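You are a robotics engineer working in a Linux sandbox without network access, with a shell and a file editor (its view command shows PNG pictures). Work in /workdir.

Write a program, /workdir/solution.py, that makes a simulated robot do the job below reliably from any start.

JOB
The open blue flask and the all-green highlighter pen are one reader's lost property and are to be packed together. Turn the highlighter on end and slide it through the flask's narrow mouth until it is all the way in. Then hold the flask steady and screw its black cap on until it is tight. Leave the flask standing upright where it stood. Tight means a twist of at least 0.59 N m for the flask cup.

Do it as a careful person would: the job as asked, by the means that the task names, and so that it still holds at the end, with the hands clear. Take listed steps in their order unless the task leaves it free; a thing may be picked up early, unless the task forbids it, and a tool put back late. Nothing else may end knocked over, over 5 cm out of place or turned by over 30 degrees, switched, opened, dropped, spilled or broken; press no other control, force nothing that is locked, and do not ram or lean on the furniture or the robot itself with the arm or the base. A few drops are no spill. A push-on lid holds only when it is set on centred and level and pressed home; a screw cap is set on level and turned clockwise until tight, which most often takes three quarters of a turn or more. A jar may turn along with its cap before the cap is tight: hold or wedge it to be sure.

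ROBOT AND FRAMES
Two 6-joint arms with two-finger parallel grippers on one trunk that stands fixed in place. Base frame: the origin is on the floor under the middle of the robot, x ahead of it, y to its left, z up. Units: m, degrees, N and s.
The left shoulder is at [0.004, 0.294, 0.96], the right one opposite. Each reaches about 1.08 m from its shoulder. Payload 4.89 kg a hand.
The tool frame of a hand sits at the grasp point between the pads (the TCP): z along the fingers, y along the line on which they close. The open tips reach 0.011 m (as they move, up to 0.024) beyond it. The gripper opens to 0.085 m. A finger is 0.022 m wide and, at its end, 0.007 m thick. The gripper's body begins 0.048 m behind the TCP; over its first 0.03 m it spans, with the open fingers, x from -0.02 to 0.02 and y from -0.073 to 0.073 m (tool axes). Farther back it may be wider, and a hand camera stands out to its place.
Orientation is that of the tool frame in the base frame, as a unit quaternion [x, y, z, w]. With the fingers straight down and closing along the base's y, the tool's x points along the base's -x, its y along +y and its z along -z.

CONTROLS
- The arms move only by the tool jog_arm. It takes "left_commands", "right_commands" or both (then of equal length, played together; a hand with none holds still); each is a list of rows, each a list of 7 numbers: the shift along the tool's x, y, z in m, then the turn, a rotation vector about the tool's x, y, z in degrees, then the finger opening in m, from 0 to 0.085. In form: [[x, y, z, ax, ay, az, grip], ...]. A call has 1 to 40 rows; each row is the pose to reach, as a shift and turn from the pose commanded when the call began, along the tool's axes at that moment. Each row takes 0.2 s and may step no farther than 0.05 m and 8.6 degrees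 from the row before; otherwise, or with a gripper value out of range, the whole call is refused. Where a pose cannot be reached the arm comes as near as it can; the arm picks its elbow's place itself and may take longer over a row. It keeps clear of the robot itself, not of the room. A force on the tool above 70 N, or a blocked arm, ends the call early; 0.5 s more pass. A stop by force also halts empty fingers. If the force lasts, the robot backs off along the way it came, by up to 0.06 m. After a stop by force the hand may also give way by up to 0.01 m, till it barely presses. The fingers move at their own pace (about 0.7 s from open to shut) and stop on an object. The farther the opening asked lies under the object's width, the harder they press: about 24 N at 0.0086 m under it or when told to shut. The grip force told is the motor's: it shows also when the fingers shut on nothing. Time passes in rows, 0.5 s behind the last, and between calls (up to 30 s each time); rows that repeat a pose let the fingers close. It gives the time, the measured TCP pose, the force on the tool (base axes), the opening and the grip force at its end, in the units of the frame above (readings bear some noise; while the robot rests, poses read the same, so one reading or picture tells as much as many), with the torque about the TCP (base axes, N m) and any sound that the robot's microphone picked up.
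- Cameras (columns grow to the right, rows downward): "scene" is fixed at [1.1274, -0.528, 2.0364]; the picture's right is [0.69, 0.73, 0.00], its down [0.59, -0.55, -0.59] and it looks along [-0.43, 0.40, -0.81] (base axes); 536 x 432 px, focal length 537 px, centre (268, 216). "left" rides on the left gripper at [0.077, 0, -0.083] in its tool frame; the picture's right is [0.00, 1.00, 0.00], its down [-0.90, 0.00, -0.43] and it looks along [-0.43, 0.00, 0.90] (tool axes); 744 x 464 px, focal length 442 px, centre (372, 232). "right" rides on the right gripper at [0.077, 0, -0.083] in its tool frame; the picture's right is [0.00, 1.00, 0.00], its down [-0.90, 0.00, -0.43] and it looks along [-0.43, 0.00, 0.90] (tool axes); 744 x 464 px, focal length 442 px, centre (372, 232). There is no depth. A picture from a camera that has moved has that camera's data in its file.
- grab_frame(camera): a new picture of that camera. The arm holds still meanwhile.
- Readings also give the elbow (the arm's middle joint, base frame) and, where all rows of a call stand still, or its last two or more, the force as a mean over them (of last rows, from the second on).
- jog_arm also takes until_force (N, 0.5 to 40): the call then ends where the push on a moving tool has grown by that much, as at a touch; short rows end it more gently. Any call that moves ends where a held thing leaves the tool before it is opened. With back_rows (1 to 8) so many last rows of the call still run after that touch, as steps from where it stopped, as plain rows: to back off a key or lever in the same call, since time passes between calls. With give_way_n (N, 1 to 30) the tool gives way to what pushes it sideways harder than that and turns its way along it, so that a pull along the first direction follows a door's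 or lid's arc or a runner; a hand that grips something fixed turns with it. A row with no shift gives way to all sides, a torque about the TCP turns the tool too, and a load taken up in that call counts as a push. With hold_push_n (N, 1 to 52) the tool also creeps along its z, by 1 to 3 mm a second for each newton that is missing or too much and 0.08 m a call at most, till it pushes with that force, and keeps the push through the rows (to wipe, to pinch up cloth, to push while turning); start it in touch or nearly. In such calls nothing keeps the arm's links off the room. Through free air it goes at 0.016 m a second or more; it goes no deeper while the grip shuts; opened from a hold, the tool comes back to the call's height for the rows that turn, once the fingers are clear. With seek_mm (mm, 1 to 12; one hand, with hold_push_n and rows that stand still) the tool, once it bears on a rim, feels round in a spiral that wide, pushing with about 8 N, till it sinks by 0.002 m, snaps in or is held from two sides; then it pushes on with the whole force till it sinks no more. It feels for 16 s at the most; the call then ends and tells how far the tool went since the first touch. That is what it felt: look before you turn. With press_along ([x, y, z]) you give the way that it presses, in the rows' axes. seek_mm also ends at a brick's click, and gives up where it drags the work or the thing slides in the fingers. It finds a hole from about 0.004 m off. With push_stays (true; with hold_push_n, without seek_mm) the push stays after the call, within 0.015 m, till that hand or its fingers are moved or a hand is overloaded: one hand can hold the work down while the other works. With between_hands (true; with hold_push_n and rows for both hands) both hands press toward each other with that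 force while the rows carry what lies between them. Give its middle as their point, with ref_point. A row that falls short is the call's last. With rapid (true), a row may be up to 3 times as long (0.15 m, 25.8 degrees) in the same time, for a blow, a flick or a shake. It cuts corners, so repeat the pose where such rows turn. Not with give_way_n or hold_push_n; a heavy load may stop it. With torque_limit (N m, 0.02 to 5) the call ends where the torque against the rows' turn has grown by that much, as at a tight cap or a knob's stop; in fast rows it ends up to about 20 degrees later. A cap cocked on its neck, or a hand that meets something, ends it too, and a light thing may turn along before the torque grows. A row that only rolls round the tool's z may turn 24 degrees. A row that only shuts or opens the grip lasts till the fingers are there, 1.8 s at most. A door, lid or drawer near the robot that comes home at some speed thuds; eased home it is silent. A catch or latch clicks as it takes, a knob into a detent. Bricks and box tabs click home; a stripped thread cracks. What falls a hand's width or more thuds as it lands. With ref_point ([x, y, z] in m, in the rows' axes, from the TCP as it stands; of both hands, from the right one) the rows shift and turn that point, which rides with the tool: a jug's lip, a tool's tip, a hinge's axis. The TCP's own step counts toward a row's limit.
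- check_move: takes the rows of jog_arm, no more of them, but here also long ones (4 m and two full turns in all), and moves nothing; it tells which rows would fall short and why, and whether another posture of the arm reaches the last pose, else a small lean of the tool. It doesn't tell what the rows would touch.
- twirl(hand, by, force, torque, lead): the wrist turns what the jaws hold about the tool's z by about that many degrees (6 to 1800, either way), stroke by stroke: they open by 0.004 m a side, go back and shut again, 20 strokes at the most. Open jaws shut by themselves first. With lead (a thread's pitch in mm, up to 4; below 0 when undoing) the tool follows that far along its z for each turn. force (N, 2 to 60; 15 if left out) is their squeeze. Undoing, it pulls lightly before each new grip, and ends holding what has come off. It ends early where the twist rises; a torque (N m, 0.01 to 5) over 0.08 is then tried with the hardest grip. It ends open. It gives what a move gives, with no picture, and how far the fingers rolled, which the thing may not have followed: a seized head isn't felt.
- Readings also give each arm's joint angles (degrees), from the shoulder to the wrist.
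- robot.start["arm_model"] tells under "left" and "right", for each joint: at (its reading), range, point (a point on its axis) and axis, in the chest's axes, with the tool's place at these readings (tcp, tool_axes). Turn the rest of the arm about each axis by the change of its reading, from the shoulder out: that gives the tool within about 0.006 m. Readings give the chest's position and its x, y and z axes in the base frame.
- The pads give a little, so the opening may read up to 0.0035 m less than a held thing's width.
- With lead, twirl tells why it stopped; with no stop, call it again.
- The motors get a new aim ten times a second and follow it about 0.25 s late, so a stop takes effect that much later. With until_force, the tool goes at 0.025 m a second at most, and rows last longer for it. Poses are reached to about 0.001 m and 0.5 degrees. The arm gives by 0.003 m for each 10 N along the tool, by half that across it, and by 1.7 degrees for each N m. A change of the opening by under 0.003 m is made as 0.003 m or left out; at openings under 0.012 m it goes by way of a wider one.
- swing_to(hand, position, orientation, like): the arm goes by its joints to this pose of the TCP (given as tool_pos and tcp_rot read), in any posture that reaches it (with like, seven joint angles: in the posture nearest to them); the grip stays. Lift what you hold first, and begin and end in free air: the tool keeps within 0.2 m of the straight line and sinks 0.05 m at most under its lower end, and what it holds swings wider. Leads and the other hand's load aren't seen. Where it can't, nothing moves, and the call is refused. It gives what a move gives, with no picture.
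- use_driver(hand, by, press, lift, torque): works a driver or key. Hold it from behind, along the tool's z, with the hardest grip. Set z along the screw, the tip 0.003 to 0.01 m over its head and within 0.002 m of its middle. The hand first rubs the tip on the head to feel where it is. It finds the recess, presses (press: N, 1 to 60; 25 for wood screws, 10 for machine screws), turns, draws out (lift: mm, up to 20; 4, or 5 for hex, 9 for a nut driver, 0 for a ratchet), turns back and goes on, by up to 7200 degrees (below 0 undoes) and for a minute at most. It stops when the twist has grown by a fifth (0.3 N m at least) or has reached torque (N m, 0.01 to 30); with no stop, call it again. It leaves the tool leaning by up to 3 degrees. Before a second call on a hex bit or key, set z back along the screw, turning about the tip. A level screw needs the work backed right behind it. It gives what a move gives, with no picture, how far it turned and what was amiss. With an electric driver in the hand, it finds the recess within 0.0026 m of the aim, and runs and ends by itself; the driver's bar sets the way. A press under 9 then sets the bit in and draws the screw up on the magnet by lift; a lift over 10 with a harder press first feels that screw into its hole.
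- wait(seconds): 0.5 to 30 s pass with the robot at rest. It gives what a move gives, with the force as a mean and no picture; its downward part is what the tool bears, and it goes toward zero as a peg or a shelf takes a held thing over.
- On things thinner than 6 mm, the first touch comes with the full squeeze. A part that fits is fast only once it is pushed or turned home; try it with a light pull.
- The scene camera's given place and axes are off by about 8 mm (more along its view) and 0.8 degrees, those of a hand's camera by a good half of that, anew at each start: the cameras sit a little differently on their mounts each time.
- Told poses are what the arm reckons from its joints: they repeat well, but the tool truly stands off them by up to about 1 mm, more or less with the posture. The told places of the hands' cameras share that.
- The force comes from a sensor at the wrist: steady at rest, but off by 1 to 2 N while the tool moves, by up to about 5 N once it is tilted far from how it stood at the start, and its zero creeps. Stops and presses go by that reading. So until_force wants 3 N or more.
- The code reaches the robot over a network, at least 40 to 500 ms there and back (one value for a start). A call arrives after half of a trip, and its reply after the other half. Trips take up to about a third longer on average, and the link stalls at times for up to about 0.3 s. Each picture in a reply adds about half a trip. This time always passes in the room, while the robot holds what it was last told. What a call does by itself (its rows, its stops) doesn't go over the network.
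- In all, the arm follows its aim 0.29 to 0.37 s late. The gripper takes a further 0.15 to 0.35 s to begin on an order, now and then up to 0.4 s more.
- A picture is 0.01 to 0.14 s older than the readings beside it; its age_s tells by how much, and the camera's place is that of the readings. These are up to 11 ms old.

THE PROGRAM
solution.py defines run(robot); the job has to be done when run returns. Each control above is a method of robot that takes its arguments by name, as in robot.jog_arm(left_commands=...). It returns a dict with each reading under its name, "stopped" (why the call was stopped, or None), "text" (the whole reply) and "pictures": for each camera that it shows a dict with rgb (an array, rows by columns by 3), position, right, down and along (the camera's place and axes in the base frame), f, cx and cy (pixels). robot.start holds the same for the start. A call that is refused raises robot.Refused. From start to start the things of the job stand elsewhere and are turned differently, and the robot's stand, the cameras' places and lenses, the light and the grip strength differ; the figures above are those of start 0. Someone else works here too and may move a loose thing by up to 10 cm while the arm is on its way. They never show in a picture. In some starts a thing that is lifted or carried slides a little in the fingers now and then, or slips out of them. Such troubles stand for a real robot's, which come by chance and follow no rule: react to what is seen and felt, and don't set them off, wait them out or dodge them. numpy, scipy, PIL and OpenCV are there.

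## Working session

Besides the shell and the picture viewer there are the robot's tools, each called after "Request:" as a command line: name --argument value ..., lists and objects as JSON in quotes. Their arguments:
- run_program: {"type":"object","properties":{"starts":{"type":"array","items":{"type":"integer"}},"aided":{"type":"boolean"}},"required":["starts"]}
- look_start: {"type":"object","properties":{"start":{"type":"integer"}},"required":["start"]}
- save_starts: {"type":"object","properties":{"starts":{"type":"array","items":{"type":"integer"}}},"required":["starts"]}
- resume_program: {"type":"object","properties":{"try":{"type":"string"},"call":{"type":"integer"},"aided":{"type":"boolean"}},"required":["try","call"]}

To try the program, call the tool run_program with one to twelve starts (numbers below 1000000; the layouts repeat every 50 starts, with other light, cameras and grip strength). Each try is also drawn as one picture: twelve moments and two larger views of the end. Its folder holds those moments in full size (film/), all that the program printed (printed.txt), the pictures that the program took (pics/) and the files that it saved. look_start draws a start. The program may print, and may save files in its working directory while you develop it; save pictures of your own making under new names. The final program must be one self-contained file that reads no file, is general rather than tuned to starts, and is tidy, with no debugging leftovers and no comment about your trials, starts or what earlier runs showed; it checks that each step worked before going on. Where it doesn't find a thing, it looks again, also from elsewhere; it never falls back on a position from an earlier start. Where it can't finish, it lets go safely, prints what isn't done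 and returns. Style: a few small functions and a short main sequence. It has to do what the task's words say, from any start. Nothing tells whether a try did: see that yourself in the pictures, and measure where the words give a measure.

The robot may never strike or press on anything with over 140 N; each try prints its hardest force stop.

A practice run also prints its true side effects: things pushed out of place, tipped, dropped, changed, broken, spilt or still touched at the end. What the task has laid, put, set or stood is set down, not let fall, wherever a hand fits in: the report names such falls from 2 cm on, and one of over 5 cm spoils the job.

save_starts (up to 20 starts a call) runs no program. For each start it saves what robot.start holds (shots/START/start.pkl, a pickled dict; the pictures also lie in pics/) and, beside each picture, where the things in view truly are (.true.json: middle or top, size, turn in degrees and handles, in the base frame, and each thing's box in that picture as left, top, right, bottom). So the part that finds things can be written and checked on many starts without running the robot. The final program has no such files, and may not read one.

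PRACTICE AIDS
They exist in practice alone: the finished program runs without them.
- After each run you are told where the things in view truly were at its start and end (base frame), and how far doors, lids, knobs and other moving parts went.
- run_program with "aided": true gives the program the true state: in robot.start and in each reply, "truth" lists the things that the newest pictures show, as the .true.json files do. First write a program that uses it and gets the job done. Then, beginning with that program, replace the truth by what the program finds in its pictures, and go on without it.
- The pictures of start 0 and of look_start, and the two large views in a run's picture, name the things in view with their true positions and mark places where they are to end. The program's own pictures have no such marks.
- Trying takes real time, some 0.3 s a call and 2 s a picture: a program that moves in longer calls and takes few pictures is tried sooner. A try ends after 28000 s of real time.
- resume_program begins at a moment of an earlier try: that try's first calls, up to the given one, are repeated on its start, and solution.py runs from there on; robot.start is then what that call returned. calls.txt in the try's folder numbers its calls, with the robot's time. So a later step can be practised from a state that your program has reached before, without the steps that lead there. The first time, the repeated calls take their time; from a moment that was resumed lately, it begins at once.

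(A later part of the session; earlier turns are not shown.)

```bash
cd /workdir && cat parts/b_arm.py
```

```text
# ---------------------------------------------------------------- moving

OPEN = 0.085
TRAVEL = 1.10
UPPER_ARM, FOREARM, SIDE_STEP, WRIST, HAND = 0.425, 0.392, 0.1333, 0.0997, 0.242
JOINT_RANGE = np.array([[-170, -95, 2, -66, 5, -175], [170, 112, 164, 273, 170, 175]])
CAMERA = np.array([0.077, 0.0, -0.083])

# Bodies are covered with balls (x, y, z, radius); those of the hand are given in the tool's axes.
HAND_BALLS = np.array([(0, 0, -0.085, 0.04), (0, 0, -0.13, 0.04), (0, 0, -0.18, 0.042), (0, 0, -HAND, 0.058),
                       (*CAMERA, 0.032), (-0.04, 0, -0.09, 0.022)])
TRUNK_BALLS = np.array([(0, 0, z, 0.06) for z in np.arange(0.85, 1.7, 0.08)]
                       + [(0.06, y, z, 0.08) for y in (-0.42, 0.42) for z in (0.86, 0.96)])
NO_BALLS = np.zeros((0, 4))


def finger_balls(opening):
    tip = (0, opening / 2 + 0.0045, 0.012 - 0.14 * opening, 0.013)
    knuckle = (0, 0.03 + 0.235 * opening, -0.05, 0.026)
    return np.array([tip, knuckle, tip, knuckle]) * [[1, side, 1, 1] for side in (1, 1, -1, -1)]


def finger_drop(pitch):
    """How far the lowest corner of the shut fingers lies below the grasp point."""
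    return 0.024 * np.cos(np.radians(pitch)) + 0.011 * abs(np.sin(np.radians(pitch)))


def path_through(poses, step=0.03, turn=7.0):
    """Short steps along straight lines through these poses, with a halt at each."""
    path = []
    for start, goal in zip(poses, poses[1:]):
        change = goal - start
        count = int(max(np.linalg.norm(change[:3]) / step, np.linalg.norm(change[3:]) / turn)) + 1
        path += [*np.linspace(start, goal, count + 1)[1:], goal]


def viewpoint(target, yaw, pitch, distance, slant, aside=0):
    """The pose from which the hand's camera sees a target: so far away, so many degrees down and right of its axis."""
    sight = Rotation.from_euler("YX", [-slant, -aside], degrees=True).apply(UP)
    return np.r_[target[:3] - tool_axes(yaw, pitch) @ (CAMERA + distance * sight), yaw, pitch]


def fan(yaw, step, limit=180):
    """Yaws to both sides of one, the nearest first."""
    return [yaw + turn for turn in sorted(range(-(limit // step) * step, limit + 1, step), key=abs)]


def shifted(pose, shift):
    return np.r_[pose[:3] + shift, pose[3:]]


def drawn_back(pose, distance):
    return shifted(pose, -distance * tool_axes(*pose[3:])[:, 2])


def raised(pose, height):
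    return np.r_[pose[:2], max(pose[2], height), pose[3:]]


def gap_between(balls, others):
    balls = balls.reshape(-1, 1, 4)
    return np.min(np.linalg.norm(balls[..., :3] - others[:, :3], axis=2) - balls[..., 3] - others[:, 3], initial=1.0)


class Arm:
    """One arm with its gripper and its camera."""

    def __init__(self, robot, side):
        self.robot, self.side = robot, side
        self.mirror = 1 if side == "right" else -1
        self.base = np.array([0.06, -0.42 * self.mirror, 0.96])
        self.grip, self.mount = OPEN, np.zeros(6)
        self.load, self.taken_at = NO_BALLS, None
        self.take(robot.start)

    def take(self, reply):
        self.reply = reply
        self.axes = Rotation.from_quat(self.read("tcp_rot")).as_matrix()
        joints = self.read("joint angles")
        rough_yaw = self.mirror * (joints[0] - joints[6])
        yaw = rough_yaw + (bearing(self.axes[:, 1]) - 90 - rough_yaw + 180) % 360 - 180
        self.pose = np.r_[self.read("tool_pos"), yaw, np.degrees(np.arctan2(-self.axes[2, 0], -self.axes[2, 2]))]

    def read(self, name):
        return np.array(self.reply[f"{self.side}_{name}"])

    def look(self):
        return View(self.robot.grab_frame(camera=self.side)["pictures"][self.side]).remounted(self.mount)

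    def outward(self, place):
        """The yaw that points from the arm's base to a place."""
        return bearing(place[:3] - self.base)

    def load_centre(self, pose):
        """Where the middle of what the hand carries is when the hand has this pose."""
        return pose[:3] + tool_axes(*pose[3:]) @ self.load[:, :3].mean(0)

    def commands(self, path):
        turns = Rotation.from_matrix(self.axes.T @ tool_axes(path[:, 3], path[:, 4])).as_rotvec(degrees=True)
        rows = np.c_[(path[:, :3] - self.pose[:3]) @ self.axes, turns, np.full(len(path), self.grip)]
        return {f"{self.side}_commands": rows.tolist()}

    def move(self, *goals, step=0.03, **options):
        """Moves through the goals; tells whether the last was reached with no stop."""
        path = np.vstack([path_through([self.pose, *goals], step), goals[-1]])
        for part in np.array_split(path, len(path) // 25 + 1):
            self.take(self.robot.jog_arm(**self.commands(part), **options))
            if self.reply["stopped"]:
                return False
        return bool(np.all(np.abs(self.pose - goals[-1]) < [0.004, 0.004, 0.004, 2, 2]))

    def reach(self, *goals, **options):
        require(self.move(*goals, **options), f"the {self.side} hand was stopped short")

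    def roll(self, angle, rows=3, **options):
        """Turns the hand about its fingers' line, clockwise as seen from the wrist."""
        command = [[0, 0, 0, 0, 0, angle * min(1, row / 2), self.grip] for row in range(1, rows + 1)]
        self.take(self.robot.jog_arm(**{f"{self.side}_commands": command}, **options))

        """Drives the fingers; gives the opening at which they come to rest."""
        self.grip = opening
        self.roll(0, rows=6)
        return self.read("width")

    def check_holds(self, shape):
        require(shape.widths[0] < self.read("width") < shape.widths[1], f"the {shape.name} is not in the fingers")

    def ease_off(self):
        """Takes the downward push off what the hand holds, then opens the fingers."""
        self.move(shifted(self.pose, 0.0003 * max(self.read("wrist_force")[2], 0) * UP))
        self.set_grip(OPEN)

    def posture(self, path):
        """The joint angles at each pose of a path and the balls that cover the arm there."""
        axes = tool_axes(path[:, 3], path[:, 4])
        x, y, z = axes.transpose(2, 0, 1)
        wrist = path[:, :3] - HAND * z - self.base
        with np.errstate(invalid="ignore"):
            pan = np.arctan2(wrist[:, 1], wrist[:, 0]) - self.mirror * np.arcsin(SIDE_STEP / np.hypot(*wrist.T[:2]))
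            out = np.stack([np.cos(pan), np.sin(pan), 0 * pan], 1)
            side = np.cross(UP, out)
            link = np.cross(z, side) / np.linalg.norm(np.cross(z, side), axis=1, keepdims=True)
            knuckle = wrist - WRIST * link
            far, high = np.sum(knuckle * out, 1), knuckle[:, 2]
            bend = np.arccos((far ** 2 + high ** 2 - UPPER_ARM ** 2 - FOREARM ** 2) / (2 * UPPER_ARM * FOREARM))
        lean = np.arctan2(far, high) - np.arctan2(FOREARM * np.sin(bend), UPPER_ARM + FOREARM * np.cos(bend))
        joints = [self.mirror * pan, lean, bend, lean + bend + np.arctan2(link[:, 2], np.sum(link * out, 1)),
                  np.arccos(self.mirror * np.sum(z * side, 1)),
                  self.mirror * np.arctan2(np.sum(y * link, 1), -np.sum(x * link, 1))]
        elbow = UPPER_ARM * (np.sin(lean)[:, None] * out + np.cos(lean)[:, None] * UP)
        aside = self.mirror * SIDE_STEP * side
        links = np.vstack([np.linspace(aside, elbow + aside, 6), np.linspace(elbow, knuckle - aside, 6), [knuckle]])
        hand = np.vstack([HAND_BALLS, finger_balls(max(self.grip, self.read("width"))), self.load])
        centres = np.vstack([links + self.base, path[:, :3] + np.einsum("nij,kj->kni", axes, hand[:, :3])])
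        radii = np.r_[np.full(len(links), 0.06), hand[:, 3]]
        return np.degrees(joints).T, np.dstack([centres, np.outer(radii, np.ones(len(path)))])

    def balls(self, *poses):
        return self.posture(np.array(poses or [self.pose]))[1].reshape(-1, 4)

    def clearance(self, path, obstacles):
        """The least gap along a path; a degree left at a joint counts as 2 mm."""
        joints, balls = self.posture(path)
        if np.isnan(joints).any() or np.abs(np.diff(joints, axis=0)).max(initial=0) > 40:
            return -1.0
        slack = 0.002 * min((joints - JOINT_RANGE[0]).min(), (JOINT_RANGE[1] - joints).min())
        table = np.min((balls[..., 2] - balls[..., 3])[:len(balls) - len(self.load)]) - TABLE + 0.02
        return min(slack, table, gap_between(balls[10:], TRUNK_BALLS), gap_between(balls, obstacles))

    def routes(self, goal):
        """Ways to a pose: straight if it is near, else over the top of everything; by way of the arm's hub; lower down."""
        height = 0 if apart(self.pose, goal) < 0.03 else max(TRAVEL, min(self.pose[2], goal[2]))
        hub = np.r_[0.48, -0.3 * self.mirror, 1.2, 15 * self.mirror, 0]
        return [[raised(self.pose, height), raised(goal, height), goal],
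                [raised(self.pose, TRAVEL), hub, raised(goal, TRAVEL), goal],
                [raised(self.pose, 0.87), hub, raised(goal, 0.87), goal]]

    def allowed(self, path):
        rows = path[np.linspace(0, len(path) - 1, min(len(path), 40)).astype(int)]
        return f"{self.side} hand would fall short" not in self.robot.check_move(**self.commands(rows))

    def go(self, options, obstacles, work_obstacles, shun):
        """Picks the first roomy one of several moves, each a list of poses, goes to its beginning and returns it.

        Obstacles rule a move out; balls to shun only count against it.
        """
        plans = []
        for order, poses in enumerate(options):
            work = path_through([poses[0], *poses])
            room = min(0.03, self.clearance(work, work_obstacles))
            if room <= 0:
                continue
            cost = 0.012 * order / len(options) - 2 * min(0, gap_between(self.balls(*poses), shun))
            for rank, route in enumerate(self.routes(poses[0])):
                way = path_through([self.pose, *route])
                gap = min(room, self.clearance(way[2:], obstacles) + 0.01)
                if gap > 0:
                    plans.append((cost + 0.012 * rank - gap, route, poses, np.vstack([way, work])))
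        for _, route, poses, path in sorted(plans, key=lambda plan: plan[0])[:25]:
            if self.allowed(path):
                self.reach(*route)
                return poses
        raise Trouble(f"the {self.side} hand finds no clear way")
```

```bash
cd /workdir && head -c 29000 parts/c_job.py
```

```text
# ---------------------------------------------------------------- the job

PEN_OPENING = 0.04
CAP_GRIP, FLASK_GRIP = 0.034, 0.13
UPRIGHT_REACH = 0.78
SNUG, TIGHT = 0.18, 0.66
ATTEMPTS = 6
SWEEP = [(0.35, 0.0), (0.7, 0.0), (0.7, -0.35), (0.35, -0.35), (0.45, -0.6), (0.5, 0.25)]


class Job:
    """Both arms, and what is known of the things on the table."""

    def __init__(self, robot):
        self.robot = robot
        self.left, self.right = Arm(robot, "left"), Arm(robot, "right")
        views = [View(picture) for picture in robot.start["pictures"].values()]
        self.places = {shape.name: found[0] for shape in (FLASK, CAP, PEN) if (found := spot(views, shape))}
        self.clutter, self.flask_shape = NO_BALLS, FLASK
        self.empty_green, self.pen_was_carried = None, False

    # -------- getting about

    def obstacles(self, arm, but=None):
        standing = [FLASK] if len(self.right.load) else [FLASK, CAP]
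        return np.vstack([(self.left if arm is self.right else self.right).balls()]
                         + [balls_over(shape, self.places[shape.name]) for shape in standing
                            if shape.name != but and shape.name in self.places])

    def go(self, arm, options, touching=None, shun=NO_BALLS):
        return arm.go(options, self.obstacles(arm), self.obstacles(arm, but=touching), shun)

    def park(self, arm):
        """Takes a hand aside, and farther out if the flask stands on its side."""
        near, far = np.r_[0.42, -0.5 * arm.mirror, 1.18, 0, 0], np.r_[0.3, -0.78 * arm.mirror, 1.18, -50 * arm.mirror, 0]
        crowded = "flask" in self.places and apart(near, self.places["flask"]) < 0.3
        self.go(arm, [[far], [near]] if crowded else [[near], [far]])

    # -------- looking

    def look_down_on(self, arm, target):
        self.go(arm, [[viewpoint(target, yaw, pitch, 0.47, 20)]
                      for pitch in (0, 20, -20) for yaw in fan(arm.outward(target), 45)])
        return arm.look()

    def leads(self, shape, arm):
        """Yields places where a thing may be: where it last was, where the room's camera shows it, then a sweep."""
        if shape.name in self.places:
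            yield self.places[shape.name]
        self.park(arm)
        yield from spot([View(self.robot.grab_frame(camera="scene")["pictures"]["scene"])], shape)[:2]
        for x, y in SWEEP:
            yield from spot([self.look_down_on(arm, np.array([x, y * arm.mirror, TABLE]))], shape)[:1]

    def find(self, shape, arm):
        """Measures a thing from above, and notes what lies round it."""
        for lead in self.leads(shape, arm):
            for _ in range(3):
                view = self.look_down_on(arm, at_height(lead, shape.balls[:, 2].mean()))
                place = measure(view, shape)
                if place is None:
                    break
                if apart(place, lead) < 0.05:
                    self.places[shape.name], self.clutter = place, clutter_round(view, shape, place)
                    return place
                lead = place
        raise Trouble(f"the {shape.name} is not to be seen")

    def see_again(self, shape, arm):
        """Measures a thing from where the hand stands; gives its new place."""
        place = measure(arm.look(), shape)
        require(place is not None, f"the {shape.name} is no longer where it was")
        self.places[shape.name] = place
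        return place

    def check_unmoved(self, shape, arm):
        share, place = refine(arm.look(), shape, self.places[shape.name])
        note("unmoved", shape.name, share, place - self.places[shape.name])
        require(share > 0.15 and apart(place, self.places[shape.name]) < 0.015, f"the {shape.name} has been moved")

    def calibrate(self):
        """Learns how the right camera sits on its mount, from views of the flask's mouth from three sides."""
        arm, flask, views = self.right, self.places["flask"], []
        mouth = at_height(flask, FLASK_HEIGHT)
        for turn, slant, aside in ((120, 14, 25), (0, 7, 0), (-120, 14, -25)):
            self.go(arm, [[viewpoint(mouth, arm.outward(flask) + turn * part, pitch, 0.21 + abs(pitch) / 400, slant, aside)]
                          for part in (1, 0.7, 0.4, 0) for pitch in (0, 15, -15, 30, -30, 45)])
            views.append(arm.look())
        ways = leeway(0.1 * LEVEL, mount=np.diag([0.004] * 3 + [0.008] * 3))
        pose, change, share = fit(views, FLASK, flask, ways, (30, 20, 10, 5, 3))
        note("calibrate", pose[:3], change, share)
        require(share > 0.5, "the views of the flask do not agree")
        self.places["flask"], arm.mount = np.r_[pose[:3], 0, 0], arm.mount + change

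    def watch_flask(self, aside=0):
        """Stands the right hand clear of the left hand's way to the flask, with its camera on the flask."""
        flask = self.places["flask"]
        left_way = [(*at_height(flask, 0.37) - back * heading(self.left.outward(flask)), 0.1) for back in (0, 0.12, 0.24)]
        self.go(self.right, [[viewpoint(at_height(flask, 0.16), yaw, pitch, 0.45, 14, aside)]
                             for pitch in (30, 45) for yaw in fan(90, 15, 90)], shun=np.array(left_way))

    def look_into_flask(self):
        """How green the flask is inside, where the steel mirrors what it holds."""
        flask = self.find(FLASK, self.right)
        self.go(self.right, [[viewpoint(at_height(flask, FLASK_HEIGHT), yaw, pitch, 0.25, 12 - pitch)]
                             for pitch in (0, -15, -30) for yaw in fan(self.right.outward(flask), 30)])
        green = self.right.look().greenness(rings((0.019, FLASK_HEIGHT)) + flask[:3])
        note("green", green)
        return green

    # -------- taking hold and letting go

    def approach(self, arm, shape, watcher, options, shun=NO_BALLS):
        """Takes a hand to the beginning of a move at a thing, and looks that the thing is still there."""
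        for _ in range(4):
            before = self.places[shape.name]
            poses = self.go(arm, options(before), shape.name, shun)
            place = self.see_again(shape, watcher)
            require(place[4] == before[4], f"the {shape.name} does not lie as it did")
            if apart(place, before) < 0.012 and abs(np.sin(np.radians(place[3] - before[3]))) < 0.14:
                return [shifted(pose, place[:3] - before[:3]) for pose in poses]
        raise Trouble(f"the {shape.name} does not stay put")

    def grasp(self, arm, shape, watcher, options, shun):
        """Feels its way round a thing, looks that it is still there and shuts the fingers on it."""
        arm.set_grip(PEN_OPENING if shape is PEN else OPEN)
        poses = self.approach(arm, shape, watcher, options, shun)
        if not arm.move(*poses, until_force=4):
            require(np.linalg.norm(arm.pose[:3] - poses[-1][:3]) < 0.02, f"something is in the way to the {shape.name}")
            arm.move(drawn_back(arm.pose, 0.002))
        self.check_unmoved(shape, watcher)
        arm.set_grip(0.0)
        note("grasp", shape.name, arm.read("width"))
        arm.check_holds(shape)
        arm.taken_at = arm.pose

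    def pick_up(self, arm, shape, options):
        self.grasp(arm, shape, arm, options, self.clutter)
        balls = balls_over(shape, self.places[shape.name])
        arm.load = np.c_[(balls[:, :3] - arm.pose[:3]) @ arm.axes, balls[:, 3]]
        arm.reach(shifted(arm.pose, 0.06 * UP), step=0.015)
        arm.check_holds(shape)

    def release(self, arm):
        """Opens the fingers where they are and takes the hand clear; at full stretch it has to lean back first."""
        arm.load, arm.taken_at = NO_BALLS, None
        arm.set_grip(PEN_OPENING if arm.read("width") < 0.045 else OPEN)
        if abs(arm.pose[4]) < 3 and apart(arm.pose, arm.base) > UPRIGHT_REACH:
            arm.move(*(np.r_[arm.pose[:3], arm.outward(arm.pose), pitch] for pitch in (0, 15)))
        arm.move(drawn_back(arm.pose, 0.07), step=0.015)
        self.park(arm)
        arm.set_grip(OPEN)

    def put_back(self, arm):
        """Sets down what a hand still carries where it was taken up, and takes the hand clear."""
        if len(arm.load):
            arm.move(shifted(arm.pose, 0.07 * UP), step=0.015)
            if arm.set_grip(0.0) > 0.008:
                self.go(arm, [[shifted(arm.taken_at, 0.08 * UP)]])
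                arm.move(arm.taken_at, until_force=3)
        self.release(arm)

    # -------- the flask

    def get_bearings(self):
        self.park(self.left)
        self.empty_green = self.look_into_flask()
        self.calibrate()

    def flask_grips(self, flask):
        grips = [np.r_[at_height(flask, FLASK_GRIP) - 0.005 * heading(yaw), yaw, pitch]
                 for pitch in (70, 60) for yaw in fan(self.left.outward(flask), 15, 105)]
        return [[drawn_back(grip, 0.09), grip] for grip in grips]

    def hold_flask(self):
        self.watch_flask(aside=-24)
        flask = self.see_again(self.flask_shape, self.right)
        screwing = [np.r_[at_height(flask, CAP_SLID_ON + CAP_GRIP), yaw, 0] for yaw in fan(0, 45)]
        right_way = np.nan_to_num(self.right.balls(*screwing)) + [0, 0, 0, 0.02]
        self.grasp(self.left, self.flask_shape, self.right, self.flask_grips, right_way)

    # -------- the highlighter

    def pen_grips(self, pen):
        """The leaning fingers take the pen at its middle or, short of room, nearer the end that is to be on top."""
        options = []
        for pitch, offset in ((-20, 0), (-20, 0.025), (-40, 0), (-40, 0.025)):
            for yaw in sorted(fan(pen[3], 180, 360), key=lambda yaw: abs(yaw - self.left.outward(pen))):
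                pinch = np.r_[at_height(pen, PEN_RADIUS) + offset * heading(yaw), yaw, pitch]
                grip = drawn_back(pinch, (finger_drop(pitch) + 0.0015 - PEN_RADIUS) / np.cos(np.radians(pitch)))
                options.append([viewpoint(pen, yaw, pitch, 0.23, 22), drawn_back(grip, 0.03), grip])
        return options

    def pen_slides(self, flask):
        """The hand, raised by a quarter turn, holds the pen on end over the mouth and lowers it till it meets the rim."""
        arm, options = self.left, []
        pitch = arm.taken_at[4] + 90
        for yaw in fan(arm.outward(flask), 15, 105):
            over = flask[:3] - arm.load_centre(np.r_[0, 0, 0, yaw, pitch])
            options.append([np.r_[at_height(over, FLASK_HEIGHT + height), yaw, pitch]
                            for height in (0.125, finger_drop(pitch) + 0.004)])
        return options

    def pen_stray(self):
        """How far the hanging pen's lower part is seen to be off from where it should hang."""
        middle, yaw = self.left.load_centre(self.left.pose), self.left.pose[3]
        ways = leeway([0.01 * heading(yaw), 0.01 * UP, 0.002 * heading(yaw + 90)], 0.2 * heading(yaw + 90))
        pen, _, share = fit([self.right.look()], PEN, middle, ways, (40, 20, 10, 5, 3))
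        note("hang", 1000 * (pen[:3] - middle), np.degrees(pen[3:]), share)
        require(share > 0.4 and np.linalg.norm(pen[3:]) < 0.35, "the highlighter hangs askew in the fingers")
        return (placed(-0.035 * UP, pen) - middle) * [1, 1, 0]

    def slide_pen_in(self):
        arm = self.left
        self.watch_flask()
        self.pen_was_carried = True
        poses = self.approach(arm, FLASK, self.right, self.pen_slides)
        arm.check_holds(PEN)
        stray = self.pen_stray()
        arm.reach(shifted(poses[0], -stray))
        arm.reach(shifted(poses[1], -stray), until_force=4)
        self.check_unmoved(FLASK, self.right)
        self.release(arm)

    def pen_is_in(self):
        return self.pen_was_carried and self.look_into_flask() > self.empty_green + 0.08

    def pack_pen(self):
        if not self.pen_is_in():
            self.park(self.right)
            self.find(PEN, self.left)
            self.pick_up(self.left, PEN, self.pen_grips)
            self.slide_pen_in()
            require(self.pen_is_in(), "the highlighter is not to be seen in the flask")

    # -------- the cap

    def cap_leans(self):
        """A far flask can be reached from above only by a leaning hand."""
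        return (0, -10, 10, -20, 20) if apart(self.places["flask"], self.right.base) < UPRIGHT_REACH else (15, -15, 25, -25)

    def cap_grips(self, cap):
        return [[viewpoint(at_height(cap, 0.03), yaw, pitch, 0.21, 22),
                 *(np.r_[at_height(cap, height), yaw, pitch] for height in (0.09, CAP_GRIP))]
                for pitch in self.cap_leans() for yaw in fan(self.right.outward(cap), 20)]

    def fallen_cap_grips(self, cap):
        """The fingers lean so that a quarter turn of the hand, by way of straight down, raises the cap's top."""
        grips = [np.r_[at_height(cap, 0.035), yaw, pitch] for pitch in (-50, 40, -65, 25)
                 for yaw in fan(cap[3], 30 if cap[4] == 180 else 180, 360)
                 if cap[4] == 180 or pitch * np.cos(np.radians(yaw - cap[3])) < 0]
        return [[viewpoint(grip, *grip[3:], 0.21, 12), drawn_back(grip, 0.003)] for grip in grips]

    def stand_cap_up(self):
        """Finds the cap and, if it has fallen over, stands it on its rim by quarter turns; gives its place."""
        arm = self.right
        for _ in range(4):
            cap = self.find(CAP, arm)
            if cap[4] == 0:
                return cap
            self.pick_up(arm, CAP, self.fallen_cap_grips)
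            pitch = arm.pose[4] - 90 * np.sign(arm.pose[4])
            downs = [np.r_[at_height(arm.pose, 0.03), yaw, pitch] for yaw in fan(arm.pose[3], 30, 360)]
            poses = self.go(arm, [[shifted(down, 0.06 * UP), down, drawn_back(down, 0.07)] for down in downs],
                            "cap", self.clutter)
            arm.move(poses[1], until_force=3)
            self.release(arm)
        raise Trouble("the cap does not stand")

    def over_flask(self, pitches, first):
        """Takes the right hand to the first pose of a way down on the flask, with its camera turned from the left hand."""
        flask = self.places["flask"]
        yaws = sorted(fan(self.right.outward(flask), 20), key=lambda yaw: abs(yaw - self.left.pose[3] - 30))
        return self.go(self.right, [[first(yaw, pitch), *(np.r_[at_height(flask, height), yaw, pitch] for height in (0.3, 0.236))]
                                    for pitch in pitches for yaw in yaws], touching="flask")

    def set_cap_on(self):
        """Sees the mouth and the cap in one picture, lines them up and feels the cap down over the neck."""
        arm, flask = self.right, self.places["flask"]
        self.over_flask([arm.taken_at[4]], lambda yaw, pitch: viewpoint(at_height(flask, FLASK_HEIGHT), yaw, pitch, 0.18, 7))
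        arm.check_holds(CAP)
        view = arm.look()
        share, flask = refine(view, FLASK, flask)
        cap, _, cap_share = fit([view], CAP, arm.load_centre(arm.pose) - 0.03 * UP, leeway(0.004 * np.eye(3), 0.05 * LEVEL))
        note("stage", flask[:3], share, cap[:3] - arm.pose[:3], np.degrees(cap[3:]), cap_share)
        require(share > 0.3 and cap_share > 0.15, "the cap can't be lined up with the mouth")
        self.places["flask"] = flask
        above, seated = (shifted(arm.pose, at_height(flask, height) - cap[:3]) for height in (FLASK_HEIGHT + 0.01, CAP_SLID_ON))
        arm.reach(above)
        arm.reach(above)
        arm.move(shifted(seated, -0.008 * UP), until_force=4)
        note("down", arm.pose[:3] - seated[:3])
        if arm.pose[2] > seated[2] + 0.02:
            arm.check_holds(CAP)
            arm.move(arm.pose, hold_push_n=10, seek_mm=6, press_along=(-UP @ arm.axes).tolist())
            note("seek", arm.pose[:3] - seated[:3])
            arm.move(np.r_[arm.pose[:2], seated[2] - 0.008, arm.pose[3:]], until_force=4)
            note("down", arm.pose[:3] - seated[:3])
        require(arm.pose[2] < seated[2] + 0.006, "the cap did not slide over the neck")
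        del self.places["cap"]
        arm.load, self.flask_shape = NO_BALLS, CAPPED_FLASK
        arm.ease_off()

    def cap_flask(self):
        """The flask is held before the cap is taken up, unless the cap stands in the left hand's way."""
        out_of_the_way = self.stand_cap_up()[1] < self.places["flask"][1] - 0.13
        if out_of_the_way:
            self.hold_flask()
        self.pick_up(self.right, CAP, self.cap_grips)
        if not out_of_the_way:
            self.hold_flask()
        self.set_cap_on()

    def regrip_cap(self):
        """Winds the open hand back as far as it goes and takes the cap again; gives the torque felt with no load."""
        arm, grip = self.right, at_height(self.places["flask"], CAP_SLID_ON + CAP_GRIP - 0.002)
        arm.reach(np.r_[grip, arm.pose[3], 0])
        arm.reach(np.r_[grip, arm.pose[3] + arm.read("joint angles")[6] + 160, 0])
        arm.reach(np.r_[grip, arm.pose[3], 0])
        idle = arm.read("ft_torque")[2]
        arm.set_grip(0.0)
        arm.check_holds(CAP)
        return idle

    def screw_stroke(self):
        """Turns the cap, finely once it is snug, till the wrist runs out or the cap is tight; tells whether it is."""
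        arm, idle = self.right, self.regrip_cap()
        twists = np.zeros(2)
        while np.sum(twists > TIGHT) < 3:
            angle, push, wrist_limit = (3, 30, 165) if twists[-2:].max() > SNUG else (12, 8, 110)
            if arm.read("joint angles")[6] > wrist_limit:
                break
            arm.roll(angle, hold_push_n=push)
            note("turn", arm.pose, arm.read("ft_torque"), arm.read("wrist_force"), [t.get('yaw') for t in arm.reply.get('truth', []) if 'flask' in t['name']])
            require(not arm.reply["stopped"], "the right hand was stopped while turning")
            twists = np.r_[twists, arm.read("ft_torque")[2] - idle]
        arm.ease_off()
        return np.sum(twists > TIGHT) >= 3

    def check_closed(self):
        """Looks that the flask stands and that its cap sits level and all the way down."""
        self.watch_flask()
        flask = self.see_again(CAPPED_FLASK, self.right)
        cap, _, share = fit([self.right.look()], CAP, at_height(flask, CAP_SCREWED_ON), leeway(0.01 * UP, 0.05 * LEVEL))
        note("closed", flask, cap[2] - TABLE, np.degrees(cap[3:]), share)
        self.park(self.right)

    def screw_cap(self):
        if self.left.taken_at is None:
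            flask = self.find(CAPPED_FLASK, self.right)
            self.hold_flask()
            poses = self.over_flask(self.cap_leans(), lambda yaw, pitch: np.r_[at_height(flask, 0.31), yaw, pitch])
            self.right.reach(*poses, until_force=4)
        require(any(self.screw_stroke() for _ in range(5)), "the cap does not get tight")
        self.release(self.right)
        self.release(self.left)
        self.check_closed()

    def attempt(self, step):
        """Runs a step and tells whether it worked; if it did not, both hands let go safely."""
        if succeeds(self.robot, step):
            return True
        for arm in (self.right, self.left):
            succeeds(self.robot, self.put_back, arm)
        return False


def succeeds(robot, action, *arguments):
    try:
        action(*arguments)
    except (Trouble, robot.Refused) as trouble:
        print("Trouble:", trouble)
        return False
    return True


def run(robot):
    job = Job(robot)
    steps = [("finding the flask", job.get_bearings),
             ("putting the highlighter in the flask", job.pack_pen),
             ("setting the cap on", job.cap_flask),
             ("screwing the cap tight", job.screw_cap)]
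    for number, (_, step) in enumerate(steps):
        if not any(job.attempt(step) for _ in range(ATTEMPTS)):
            print("Not done:", "; ".join(name for name, _ in steps[number:]))
            return
    print("Done: the highlighter is in the flask and the cap is tight.")
```

```bash
cd /workdir && cat parts/z_dev.py rep.py sheet.py; ls runs | tail -30; ls runs/017_start37; cat runs/017_start37/notes.txt | head -30
```

```text
import pickle, sys, traceback
np.set_printoptions(precision=4, suppress=True, linewidth=200)
LOG = []
NOTES = open('notes.txt', 'w')
CLOCK = [0, 0]
def note(*a):
    print(f"[{CLOCK[1]}|{CLOCK[0]:.0f}]", *[np.round(x, 4) if isinstance(x, (float, np.floating, np.ndarray)) else x for x in a], file=NOTES, flush=True)
class Spy:
    def __init__(s, robot):
        s.robot, s.start, s.Refused, s.seen, s.rel = robot, robot.start, robot.Refused, {}, {}
        s.last = robot.start
        s.watch(robot.start)
    def watch(s, r):
        if 'time_s' in r: CLOCK[0] = r['time_s']
        if r.get('stopped'): note('STOP', r['stopped'][:75])
        if r.get('heard'): note('HEARD', r['heard'])
        for t in r.get('truth') or []:
            n = t['name']
            if n not in ('highlighter', 'vacuum flask', 'flask cup', 'marker pen'): continue
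            c = np.array(t['centre']); side = 'left' if n == 'highlighter' else 'right'
            st = np.r_[c, t.get('tilt') or 0]
            if f'{side}_tool_pos' in r and n in ('highlighter', 'flask cup'):
                R = Rotation.from_quat(r[f'{side}_tcp_rot']).as_matrix(); rel = R.T @ (c - r[f'{side}_tool_pos'])
                if np.linalg.norm(rel) < 0.07 and 0.008 < r[f'{side}_width'] < (0.022 if side == 'left' else 0.079):
                    if n not in s.rel or np.abs(rel - s.rel[n]).max() > 0.0016:
                        note('  T held', n, rel * 1000, 'tilt', t.get('tilt'), 'pitch', round(np.degrees(np.arctan2(-R[2, 0], -R[2, 2])), 1), 'z', c[2]); s.rel[n] = rel
                    s.seen[n] = st
                    continue
                s.rel.pop(n, None)
            if n not in s.seen or np.abs(st - s.seen[n])[:3].max() > 0.0015 or abs(st[3] - s.seen[n][3]) > 1.5:
                note('  T', 'MOVED' if n in s.seen else 'at', n, c, 'yaw', t.get('yaw'), 'tilt', t.get('tilt'), *(['from', s.seen[n][:3], 'L', r.get('left_tool_pos'), 'R', r.get('right_tool_pos')] if n in s.seen else [])); s.seen[n] = st
    def __getattr__(s, name):
        def call(**kw):
            CLOCK[1] += 1
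            r = getattr(s.robot, name)(**kw)
            if name == 'check_move':
                bad = [k for k in r if 'fall short' in k]
                if bad: note('check_move no:', str(r[bad[0]])[:170])
                return r
            s.watch(r)
            if name == 'grab_frame':
                fr = [f.name for f in traceback.extract_stack()[:-1] if f.name not in ('look', 'run', 'inner', '<module>') and f.name[0]!='_'][-3:]
                LOG.append(dict(tag=f'{CLOCK[1]} ' + '/'.join(fr), cam=kw['camera'], pic=r['pictures'][kw['camera']], truth=r.get('truth'),
                                reply={k: v for k, v in s.last.items() if k not in ('pictures', 'arm_model')}, mount=JOB[0].right.mount.copy() if JOB else None))
            else: s.last = r
            return r
        return call
JOB = []
_init = Job.__init__
def _spy_init(self, robot):
    _init(self, robot); JOB[:] = [self]
Job.__init__ = _spy_init
_go = Arm.go
def _spy_go(self, *a, **k):
    p = _go(self, *a, **k); note('go', self.side, traceback.extract_stack()[-3].name, np.round(p[0], 3)); return p
Arm.go = _spy_go
inner = run
_T = Trouble.__init__
def _spy_T(self, *a):
    _T(self, *a); note('TROUBLE', *a)
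Trouble.__init__ = _spy_T
def run(robot):
    try:
        inner(Spy(robot))
    finally:
        pickle.dump(LOG, open('log.pkl', 'wb'))
import sys,glob,re,numpy as np
a=int(sys.argv[1]); b=int(sys.argv[2]) if len(sys.argv)>2 else 9999
for d in sorted(glob.glob('runs/*_start*')):
    n=int(d[5:].split('_')[0])
    if not a<=n<=b: continue
    print('==',d)
    try: L=open(d+'/notes.txt').read().split('\n')
    except: continue
    tq=[];held={};turns=0;fy=[]
    for l in L:
        if ' turn ' in l:
            g=re.findall(r'\[([^\]]*)\]',l); tq.append(float(g[2].split()[2])); z=float(g[1].split()[2]); turns+=1; fy.append(g[4]); z0=z if turns==1 else z0
        elif 'T held' in l:
            k=l.split('held ')[1][:5]
            if k in held and not turns: print('  ',l[:130])
            held[k]=1
        elif re.search(r'MOVED|TROUBLE|seek|check_move|stage|down \[|NOTE',l) and not ('MOVED highlighter' in l and '0.819' in l) and not (turns and 'flask cup' in l): print('  ',re.sub(' +',' ',l)[:190])
        if 'grasp' in l: held={k:v for k,v in held.items()}
    if tq: print('   turns',turns,'z',z0,z,'T',tq[-9:],'yaw',fy[0],'->',fy[-1])
import sys,pickle
from PIL import Image,ImageDraw
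L=pickle.load(open(sys.argv[1]+'/log.pkl','rb'))
if len(sys.argv)>2: L=L[int(sys.argv[2]):int(sys.argv[3])]
w,h=496,310; n=len(L); c=4
W=Image.new('RGB',(w*c,h*((n+c-1)//c)))
for i,l in enumerate(L):
    im=Image.fromarray(l['pic']['rgb']); im.thumbnail((w,h)); ImageDraw.Draw(im).text((4,4),f"{i} {l['tag']} {l['cam']}",fill='yellow'); W.paste(im,((i%c)*w,(i//c)*h))
W.save('m.png')
010_start0
011_start0
012_start0
013_start0
014_start3
015_start3
016_start0
016_start1
016_start10
016_start11
016_start12
016_start2
016_start4
016_start5
016_start6
016_start7
016_start8
016_start9
017_start11
017_start12
017_start13
017_start14
017_start15
017_start17
017_start20
017_start22
017_start24
017_start35
017_start37
017_start45
calls.txt
film
film.png
log.pkl
notes.txt
pics
printed.txt
solution.py
[0|0]   T at highlighter [0.404 0.563 0.758] yaw 47.0 tilt 0
[0|0]   T at vacuum flask [0.428 0.323 0.876] yaw 68.0 tilt 0
[2|5] go left park [ 0.3   0.78  1.18 50.    0.  ]
[4|9] go right look_down_on [ 0.339  0.142  1.182 63.583 20.   ]
[5|9] measure flask [0.4294 0.3277 0.75   0.     0.    ] 0.6708
[7|15]   T at marker pen [0.35  0.326 0.759] yaw -90.0 tilt 0
[7|15] go right look_into_flask [  0.43    0.327   1.147 -56.292 -15.   ]
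[8|15] green 0.9747
[10|21]   T at flask cup [ 0.32  -0.25   0.783] yaw -90.0 tilt 0
[11|27] go right calibrate [  0.607   0.25    1.149 111.708  45.   ]
[14|31] go right calibrate [ 0.431  0.33   1.172 63.708 15.   ]
[16|31] check_move no: row 5, 6, 7, 8, 9, 10, 11 (row 5: the arm would meet the other arm; short by 0.008 m and 0.0 degrees; no clear posture reaches the last pose from here; it does with the t
[18|35] go right calibrate [ 0.246  0.265  1.149 63.708 45.   ]
[19|35] calibrate [0.4274 0.3222 0.75  ] [-0.0019 -0.0053  0.0023 -0.0078  0.0034 -0.0046] 0.4438
[19|35] TROUBLE the views of the flask do not agree
[24|48] go right park [ 0.42 -0.5   1.18  0.    0.  ]
[29|57] go left park [ 0.3   0.78  1.18 50.    0.  ]
[32|61] go left park [ 0.3   0.78  1.18 50.    0.  ]
[35|68] go right look_down_on [ 0.34   0.147  1.182 63.708 20.   ]
[36|68] measure flask [0.4293 0.3275 0.75   0.     0.    ] 0.6771
[38|74] go right look_into_flask [  0.43    0.327   1.147 -56.292 -15.   ]
[39|74] green 0.9586
[42|86] go right calibrate [  0.607   0.25    1.149 111.708  45.   ]
[45|90] go right calibrate [ 0.431  0.33   1.172 63.708 15.   ]
[47|90] check_move no: row 5, 6, 7, 8, 9, 10, 11 (row 5: the arm would meet the other arm; short by 0.008 m and 0.0 degrees; no clear posture reaches the last pose from here; it does with the t
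[49|94] go right calibrate [ 0.246  0.265  1.149 63.708 45.   ]
[50|94] calibrate [0.4271 0.3222 0.75  ] [-0.0007 -0.0052  0.0018 -0.0076  0.0002 -0.0044] 0.475
[50|94] TROUBLE the views of the flask do not agree
[55|107] go right park [ 0.42 -0.5   1.18  0.    0.  ]
[60|116] go left park [ 0.3   0.78  1.18 50.    0.  ]
```

```bash
cd /workdir && python sheet.py runs/017_start37 0 8
```

```text
(no output)
```

View /workdir/m.png

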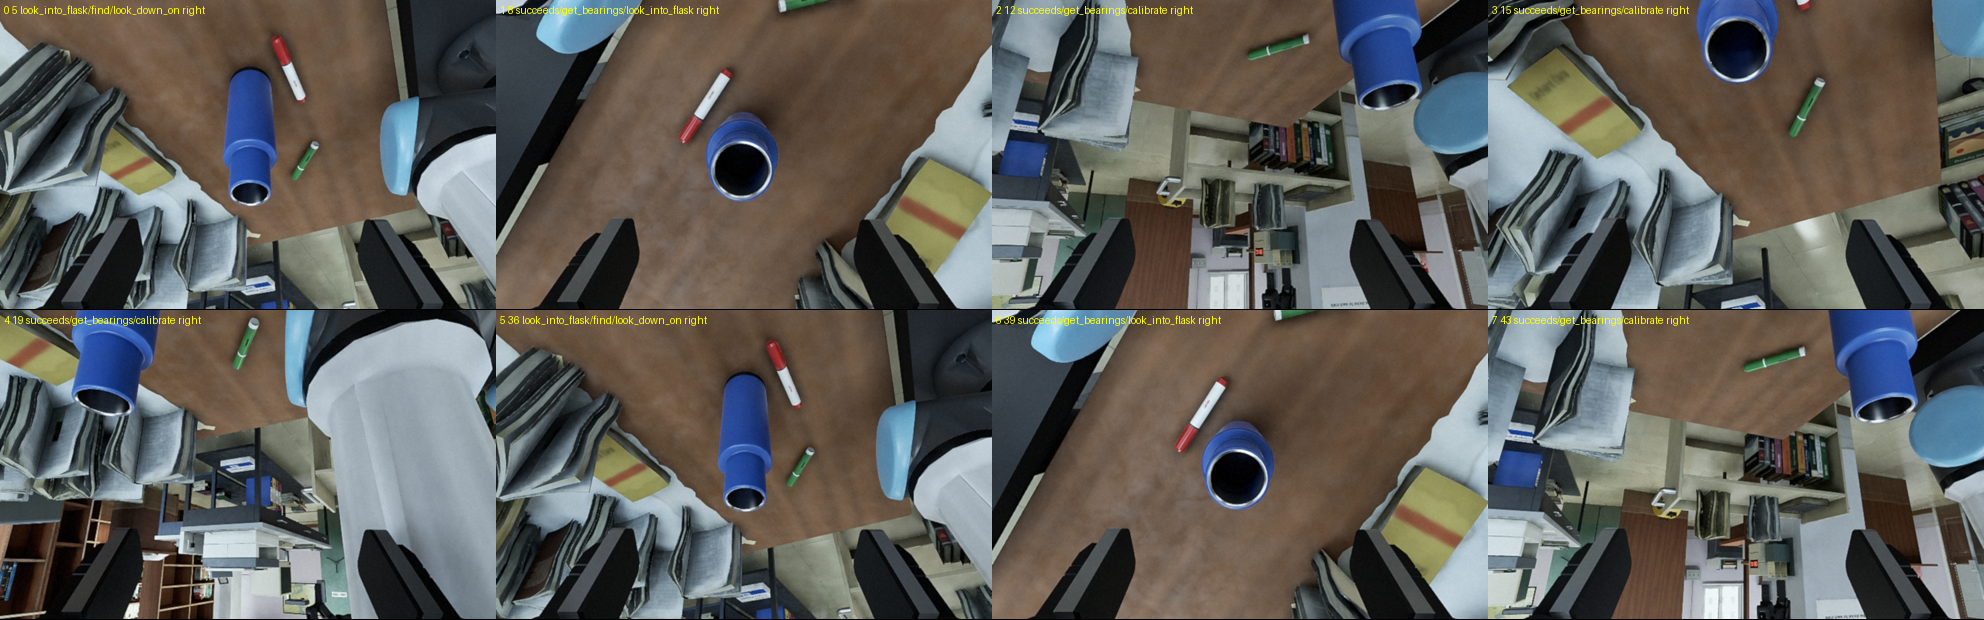

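```bash
cd /workdir && grep -h HEARD runs/01[67]_*/notes.txt | sed 's/^\[[^]]*\]//' | sort | uniq -c; grep -v " turn " runs/017_start13/notes.txt | cut -c1-170 | sed -n 1,90p
```

```text
     25  HEARD thud
[0|0]   T at highlighter [0.79  0.34  0.758] yaw -51.0 tilt 0
[0|0]   T at vacuum flask [ 0.719 -0.147  0.876] yaw 82.0 tilt 0
[2|5] go left park [0.42 0.5  1.18 0.   0.  ]
[4|9] go right look_down_on [ 0.635 -0.176  1.232 22.964  0.   ]
[5|9] measure flask [ 0.7202 -0.1437  0.75    0.      0.    ] 0.5458
[7|13]   T at flask cup [ 0.82  -0.3    0.783] yaw -90.0 tilt 0
[7|13] go right look_into_flask [ 0.743 -0.134  1.165 22.709  0.   ]
[8|13] green 1.0402
[10|18]   T at marker pen [0.908 0.1   0.759] yaw -90.0 tilt 0
[10|18] go right calibrate [  0.749  -0.054   1.105 142.709   0.   ]
[13|24] go right calibrate [ 0.768 -0.124  1.128 22.709  0.   ]
[16|30] go right calibrate [  0.804  -0.186   1.105 -97.291   0.   ]
[17|30] calibrate [ 0.7191 -0.1472  0.75  ] [-0.0018 -0.0028  0.009  -0.003  -0.0024  0.0012] 0.7271
[19|36] go right park [ 0.42 -0.5   1.18  0.    0.  ]
[21|40] go left look_down_on [ 0.714  0.34   1.109 -6.964  0.   ]
[22|40] measure highlighter [  0.7954   0.3383   0.75   -50.9035  90.    ] 0.9833
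[26|52] go left approach [  0.773   0.366   0.876 129.096 -20.   ]
[27|52] measure highlighter [  0.7906   0.3365   0.75   128.7639  90.    ] 0.7
[29|58] unmoved highlighter 0.5667 [ 0.0009 -0.0012  0.      0.1317  0.    ]
[30|60]   T held highlighter [-2.0676  0.3726 18.9285] tilt 8 pitch -19.9 z 0.759
[30|60] grasp highlighter 0.0159
[33|67] go right watch_flask [ 0.719 -0.352  1.2   90.    30.   ]
[35|72] STOP stopped in row 20 (left hand): the held thing left the tool; the commanded 
[35|72] HEARD thud
[35|72]   T MOVED highlighter [0.781 0.244 0.758] yaw -102.0 tilt 84 from [0.788 0.338 0.819] L [0.7583, 0.1835, 1.1086] R [0.7189, -0.3512, 1.2015]
[35|72] TROUBLE the left hand was stopped short
[36|74]   T MOVED highlighter [0.782 0.244 0.758] yaw -102.0 tilt 90 from [0.781 0.244 0.758] L [0.7582, 0.1833, 1.1086] R [0.7188, -0.3514, 1.2016]
[39|81] go right park [ 0.42 -0.5   1.18  0.    0.  ]
[46|98] go left park [0.42 0.5  1.18 0.   0.  ]
[49|106] go right look_down_on [ 0.642 -0.179  1.232 22.483  0.   ]
[50|106] measure flask [ 0.7193 -0.147   0.75    0.      0.    ] 0.7583
[52|109] go right look_into_flask [ 0.742 -0.137  1.165 22.493  0.   ]
[53|109] green 1.0535
[55|115] go right park [ 0.42 -0.5   1.18  0.    0.  ]
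[57|120] go left look_down_on [ 0.707  0.346  1.109 -6.522  0.   ]
[58|120] measure highlighter [ 0.7828  0.2421  0.75   78.3666 90.    ] 0.975
[60|122] go left look_down_on [  0.701   0.262   1.109 -13.831   0.   ]
[61|122] measure highlighter [ 0.7824  0.2413  0.75   78.2618 90.    ] 0.9833
[65|132] go left approach [   0.775    0.206    0.876 -101.738  -20.   ]
[66|132] measure highlighter [ 0.7824  0.2392  0.75   78.2192 90.    ] 0.8917
[68|138] unmoved highlighter 0.5917 [ 0.0003  0.0012  0.     -0.1     0.    ]
[69|141]   T held highlighter [ 3.8282  0.4719 22.7353] tilt 91 pitch -19.8 z 0.758
[69|141] grasp highlighter 0.0156
[72|148] go right watch_flask [ 0.719 -0.351  1.2   90.    30.   ]
[74|152]   T held highlighter [ 3.8755 -0.143  26.7208] tilt 90 pitch 8.2 z 1.082
[75|156] go left approach [  0.704  -0.135   1.128 -40.697  70.215]
[76|156] measure flask [ 0.719  -0.1462  0.75    0.      0.    ] 0.7312
[77|156] hang [ 2.4186 -1.3824 -0.4217] [-3.0972 -3.5575  0.    ] 0.65
[80|163] unmoved flask 0.6438 [0. 0. 0. 0. 0.]
[81|165] HEARD thud
[81|165]   T MOVED highlighter [ 0.718 -0.148  0.819] yaw -143.0 tilt 90 from [ 0.717 -0.147  1.014] L [0.6992, -0.1312, 1.0261] R [0.72, -0.3528, 1.2017]
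[85|175] go left park [0.42 0.5  1.18 0.   0.  ]
[88|182] go right look_down_on [ 0.642 -0.178  1.232 22.564  0.   ]
[89|182] measure flask [ 0.7193 -0.1471  0.75    0.      0.    ] 0.7667
[91|185] go right look_into_flask [ 0.742 -0.138  1.165 22.483  0.   ]
[92|185] green 1.5137
[94|189] go right look_down_on [ 0.741 -0.31   1.139  9.207  0.   ]
[95|189] measure cap [ 0.8201 -0.2999  0.75    0.      0.    ] 0.9667
[97|194] go right watch_flask [ 0.536 -0.325  1.172 90.    30.   ]
[98|194] measure flask [ 0.7193 -0.1465  0.75    0.      0.    ] 0.7042
[102|204] go left approach [  0.639  -0.108   0.911 -25.674  70.   ]
[103|204] measure flask [ 0.7192 -0.1465  0.75    0.      0.    ] 0.6979
[105|210] unmoved flask 0.6729 [ 0.0001 -0.      0.      0.      0.    ]
[106|212] grasp flask 0.0732
[110|221] go right approach [ 0.818 -0.3    0.892  8.982  0.   ]
[111|221] measure cap [ 0.8203 -0.3003  0.75    0.      0.    ] 0.825
[113|228] unmoved cap 0.225 [-0.0003 -0.0002  0.      0.      0.    ]
[114|230]   T held flask cup [0.3172 0.5587 1.2989] tilt 0 pitch -0.0 z 0.783
[114|230] grasp cap 0.0728
[117|235] STOP stopped in row 9 (right hand): the held thing left the tool; the commanded 
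[117|235] HEARD thud
[117|235]   T MOVED flask cup [ 0.862 -0.156  0.785] yaw 61.0 tilt 178 from [ 0.82  -0.3    0.843] L [0.7144, -0.1445, 0.8797] R [0.8198, -0.3013, 1.0866]
[117|235] TROUBLE the right hand was stopped short
[118|237]   T MOVED flask cup [ 0.863 -0.15   0.783] yaw 62.0 tilt 180 from [ 0.862 -0.156  0.785] L [0.7144, -0.1444, 0.8797] R [0.8192, -0.3009, 1.1563]
[123|248] go right park [ 0.42 -0.5   1.18  0.    0.  ]
[129|264] go left park [0.42 0.5  1.18 0.   0.  ]
[132|271] go right look_down_on [ 0.738 -0.313  1.139  8.949  0.   ]
[133|271] measure cap [  0.8648  -0.1489   0.75     0.     180.    ] 0.7667
[135|274] go right look_down_on [ 0.785 -0.176  1.139 18.615  0.   ]
[136|274] measure cap [ 0.8729 -0.1503  0.75   69.3179 94.    ] 0.3417
[138|280] go right park [ 0.42 -0.5   1.18  0.    0.  ]
[141|285] go right look_down_on [ 0.791 -0.187  1.139 17.666  0.   ]
[142|285] measure cap [  0.8707  -0.1417   0.75   327.6767  94.    ] 0.3583
[143|288] TROUBLE the right hand finds no clear way
[147|297] go right park [ 0.42 -0.5   1.18  0.    0.  ]
[152|306] go left park [0.42 0.5  1.18 0.   0.  ]
[155|314] go right look_down_on [ 0.792 -0.169  1.139 18.946  0.   ]
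[156|314] measure cap [ 0.8727 -0.1507  0.75   66.2146 94.    ] 0.325
[158|319] go right park [ 0.42 -0.5   1.18  0.    0.  ]
[161|325] go right look_down_on [ 0.791 -0.187  1.139 17.673  0.   ]
```

```bash
cd /workdir && python - <<'E'
import pickle
from PIL import Image
L=pickle.load(open('runs/017_start13/log.pkl','rb'))
ims=[l for l in L if int(l['tag'].split()[0]) in (133,136,142,156)]
W=Image.new('RGB',(1488,928))
for i,l in enumerate(ims): W.paste(Image.fromarray(l['pic']['rgb']),((i%2)*744,(i//2)*464))
W.save('m.png')
E
```

```text
(no output)
```

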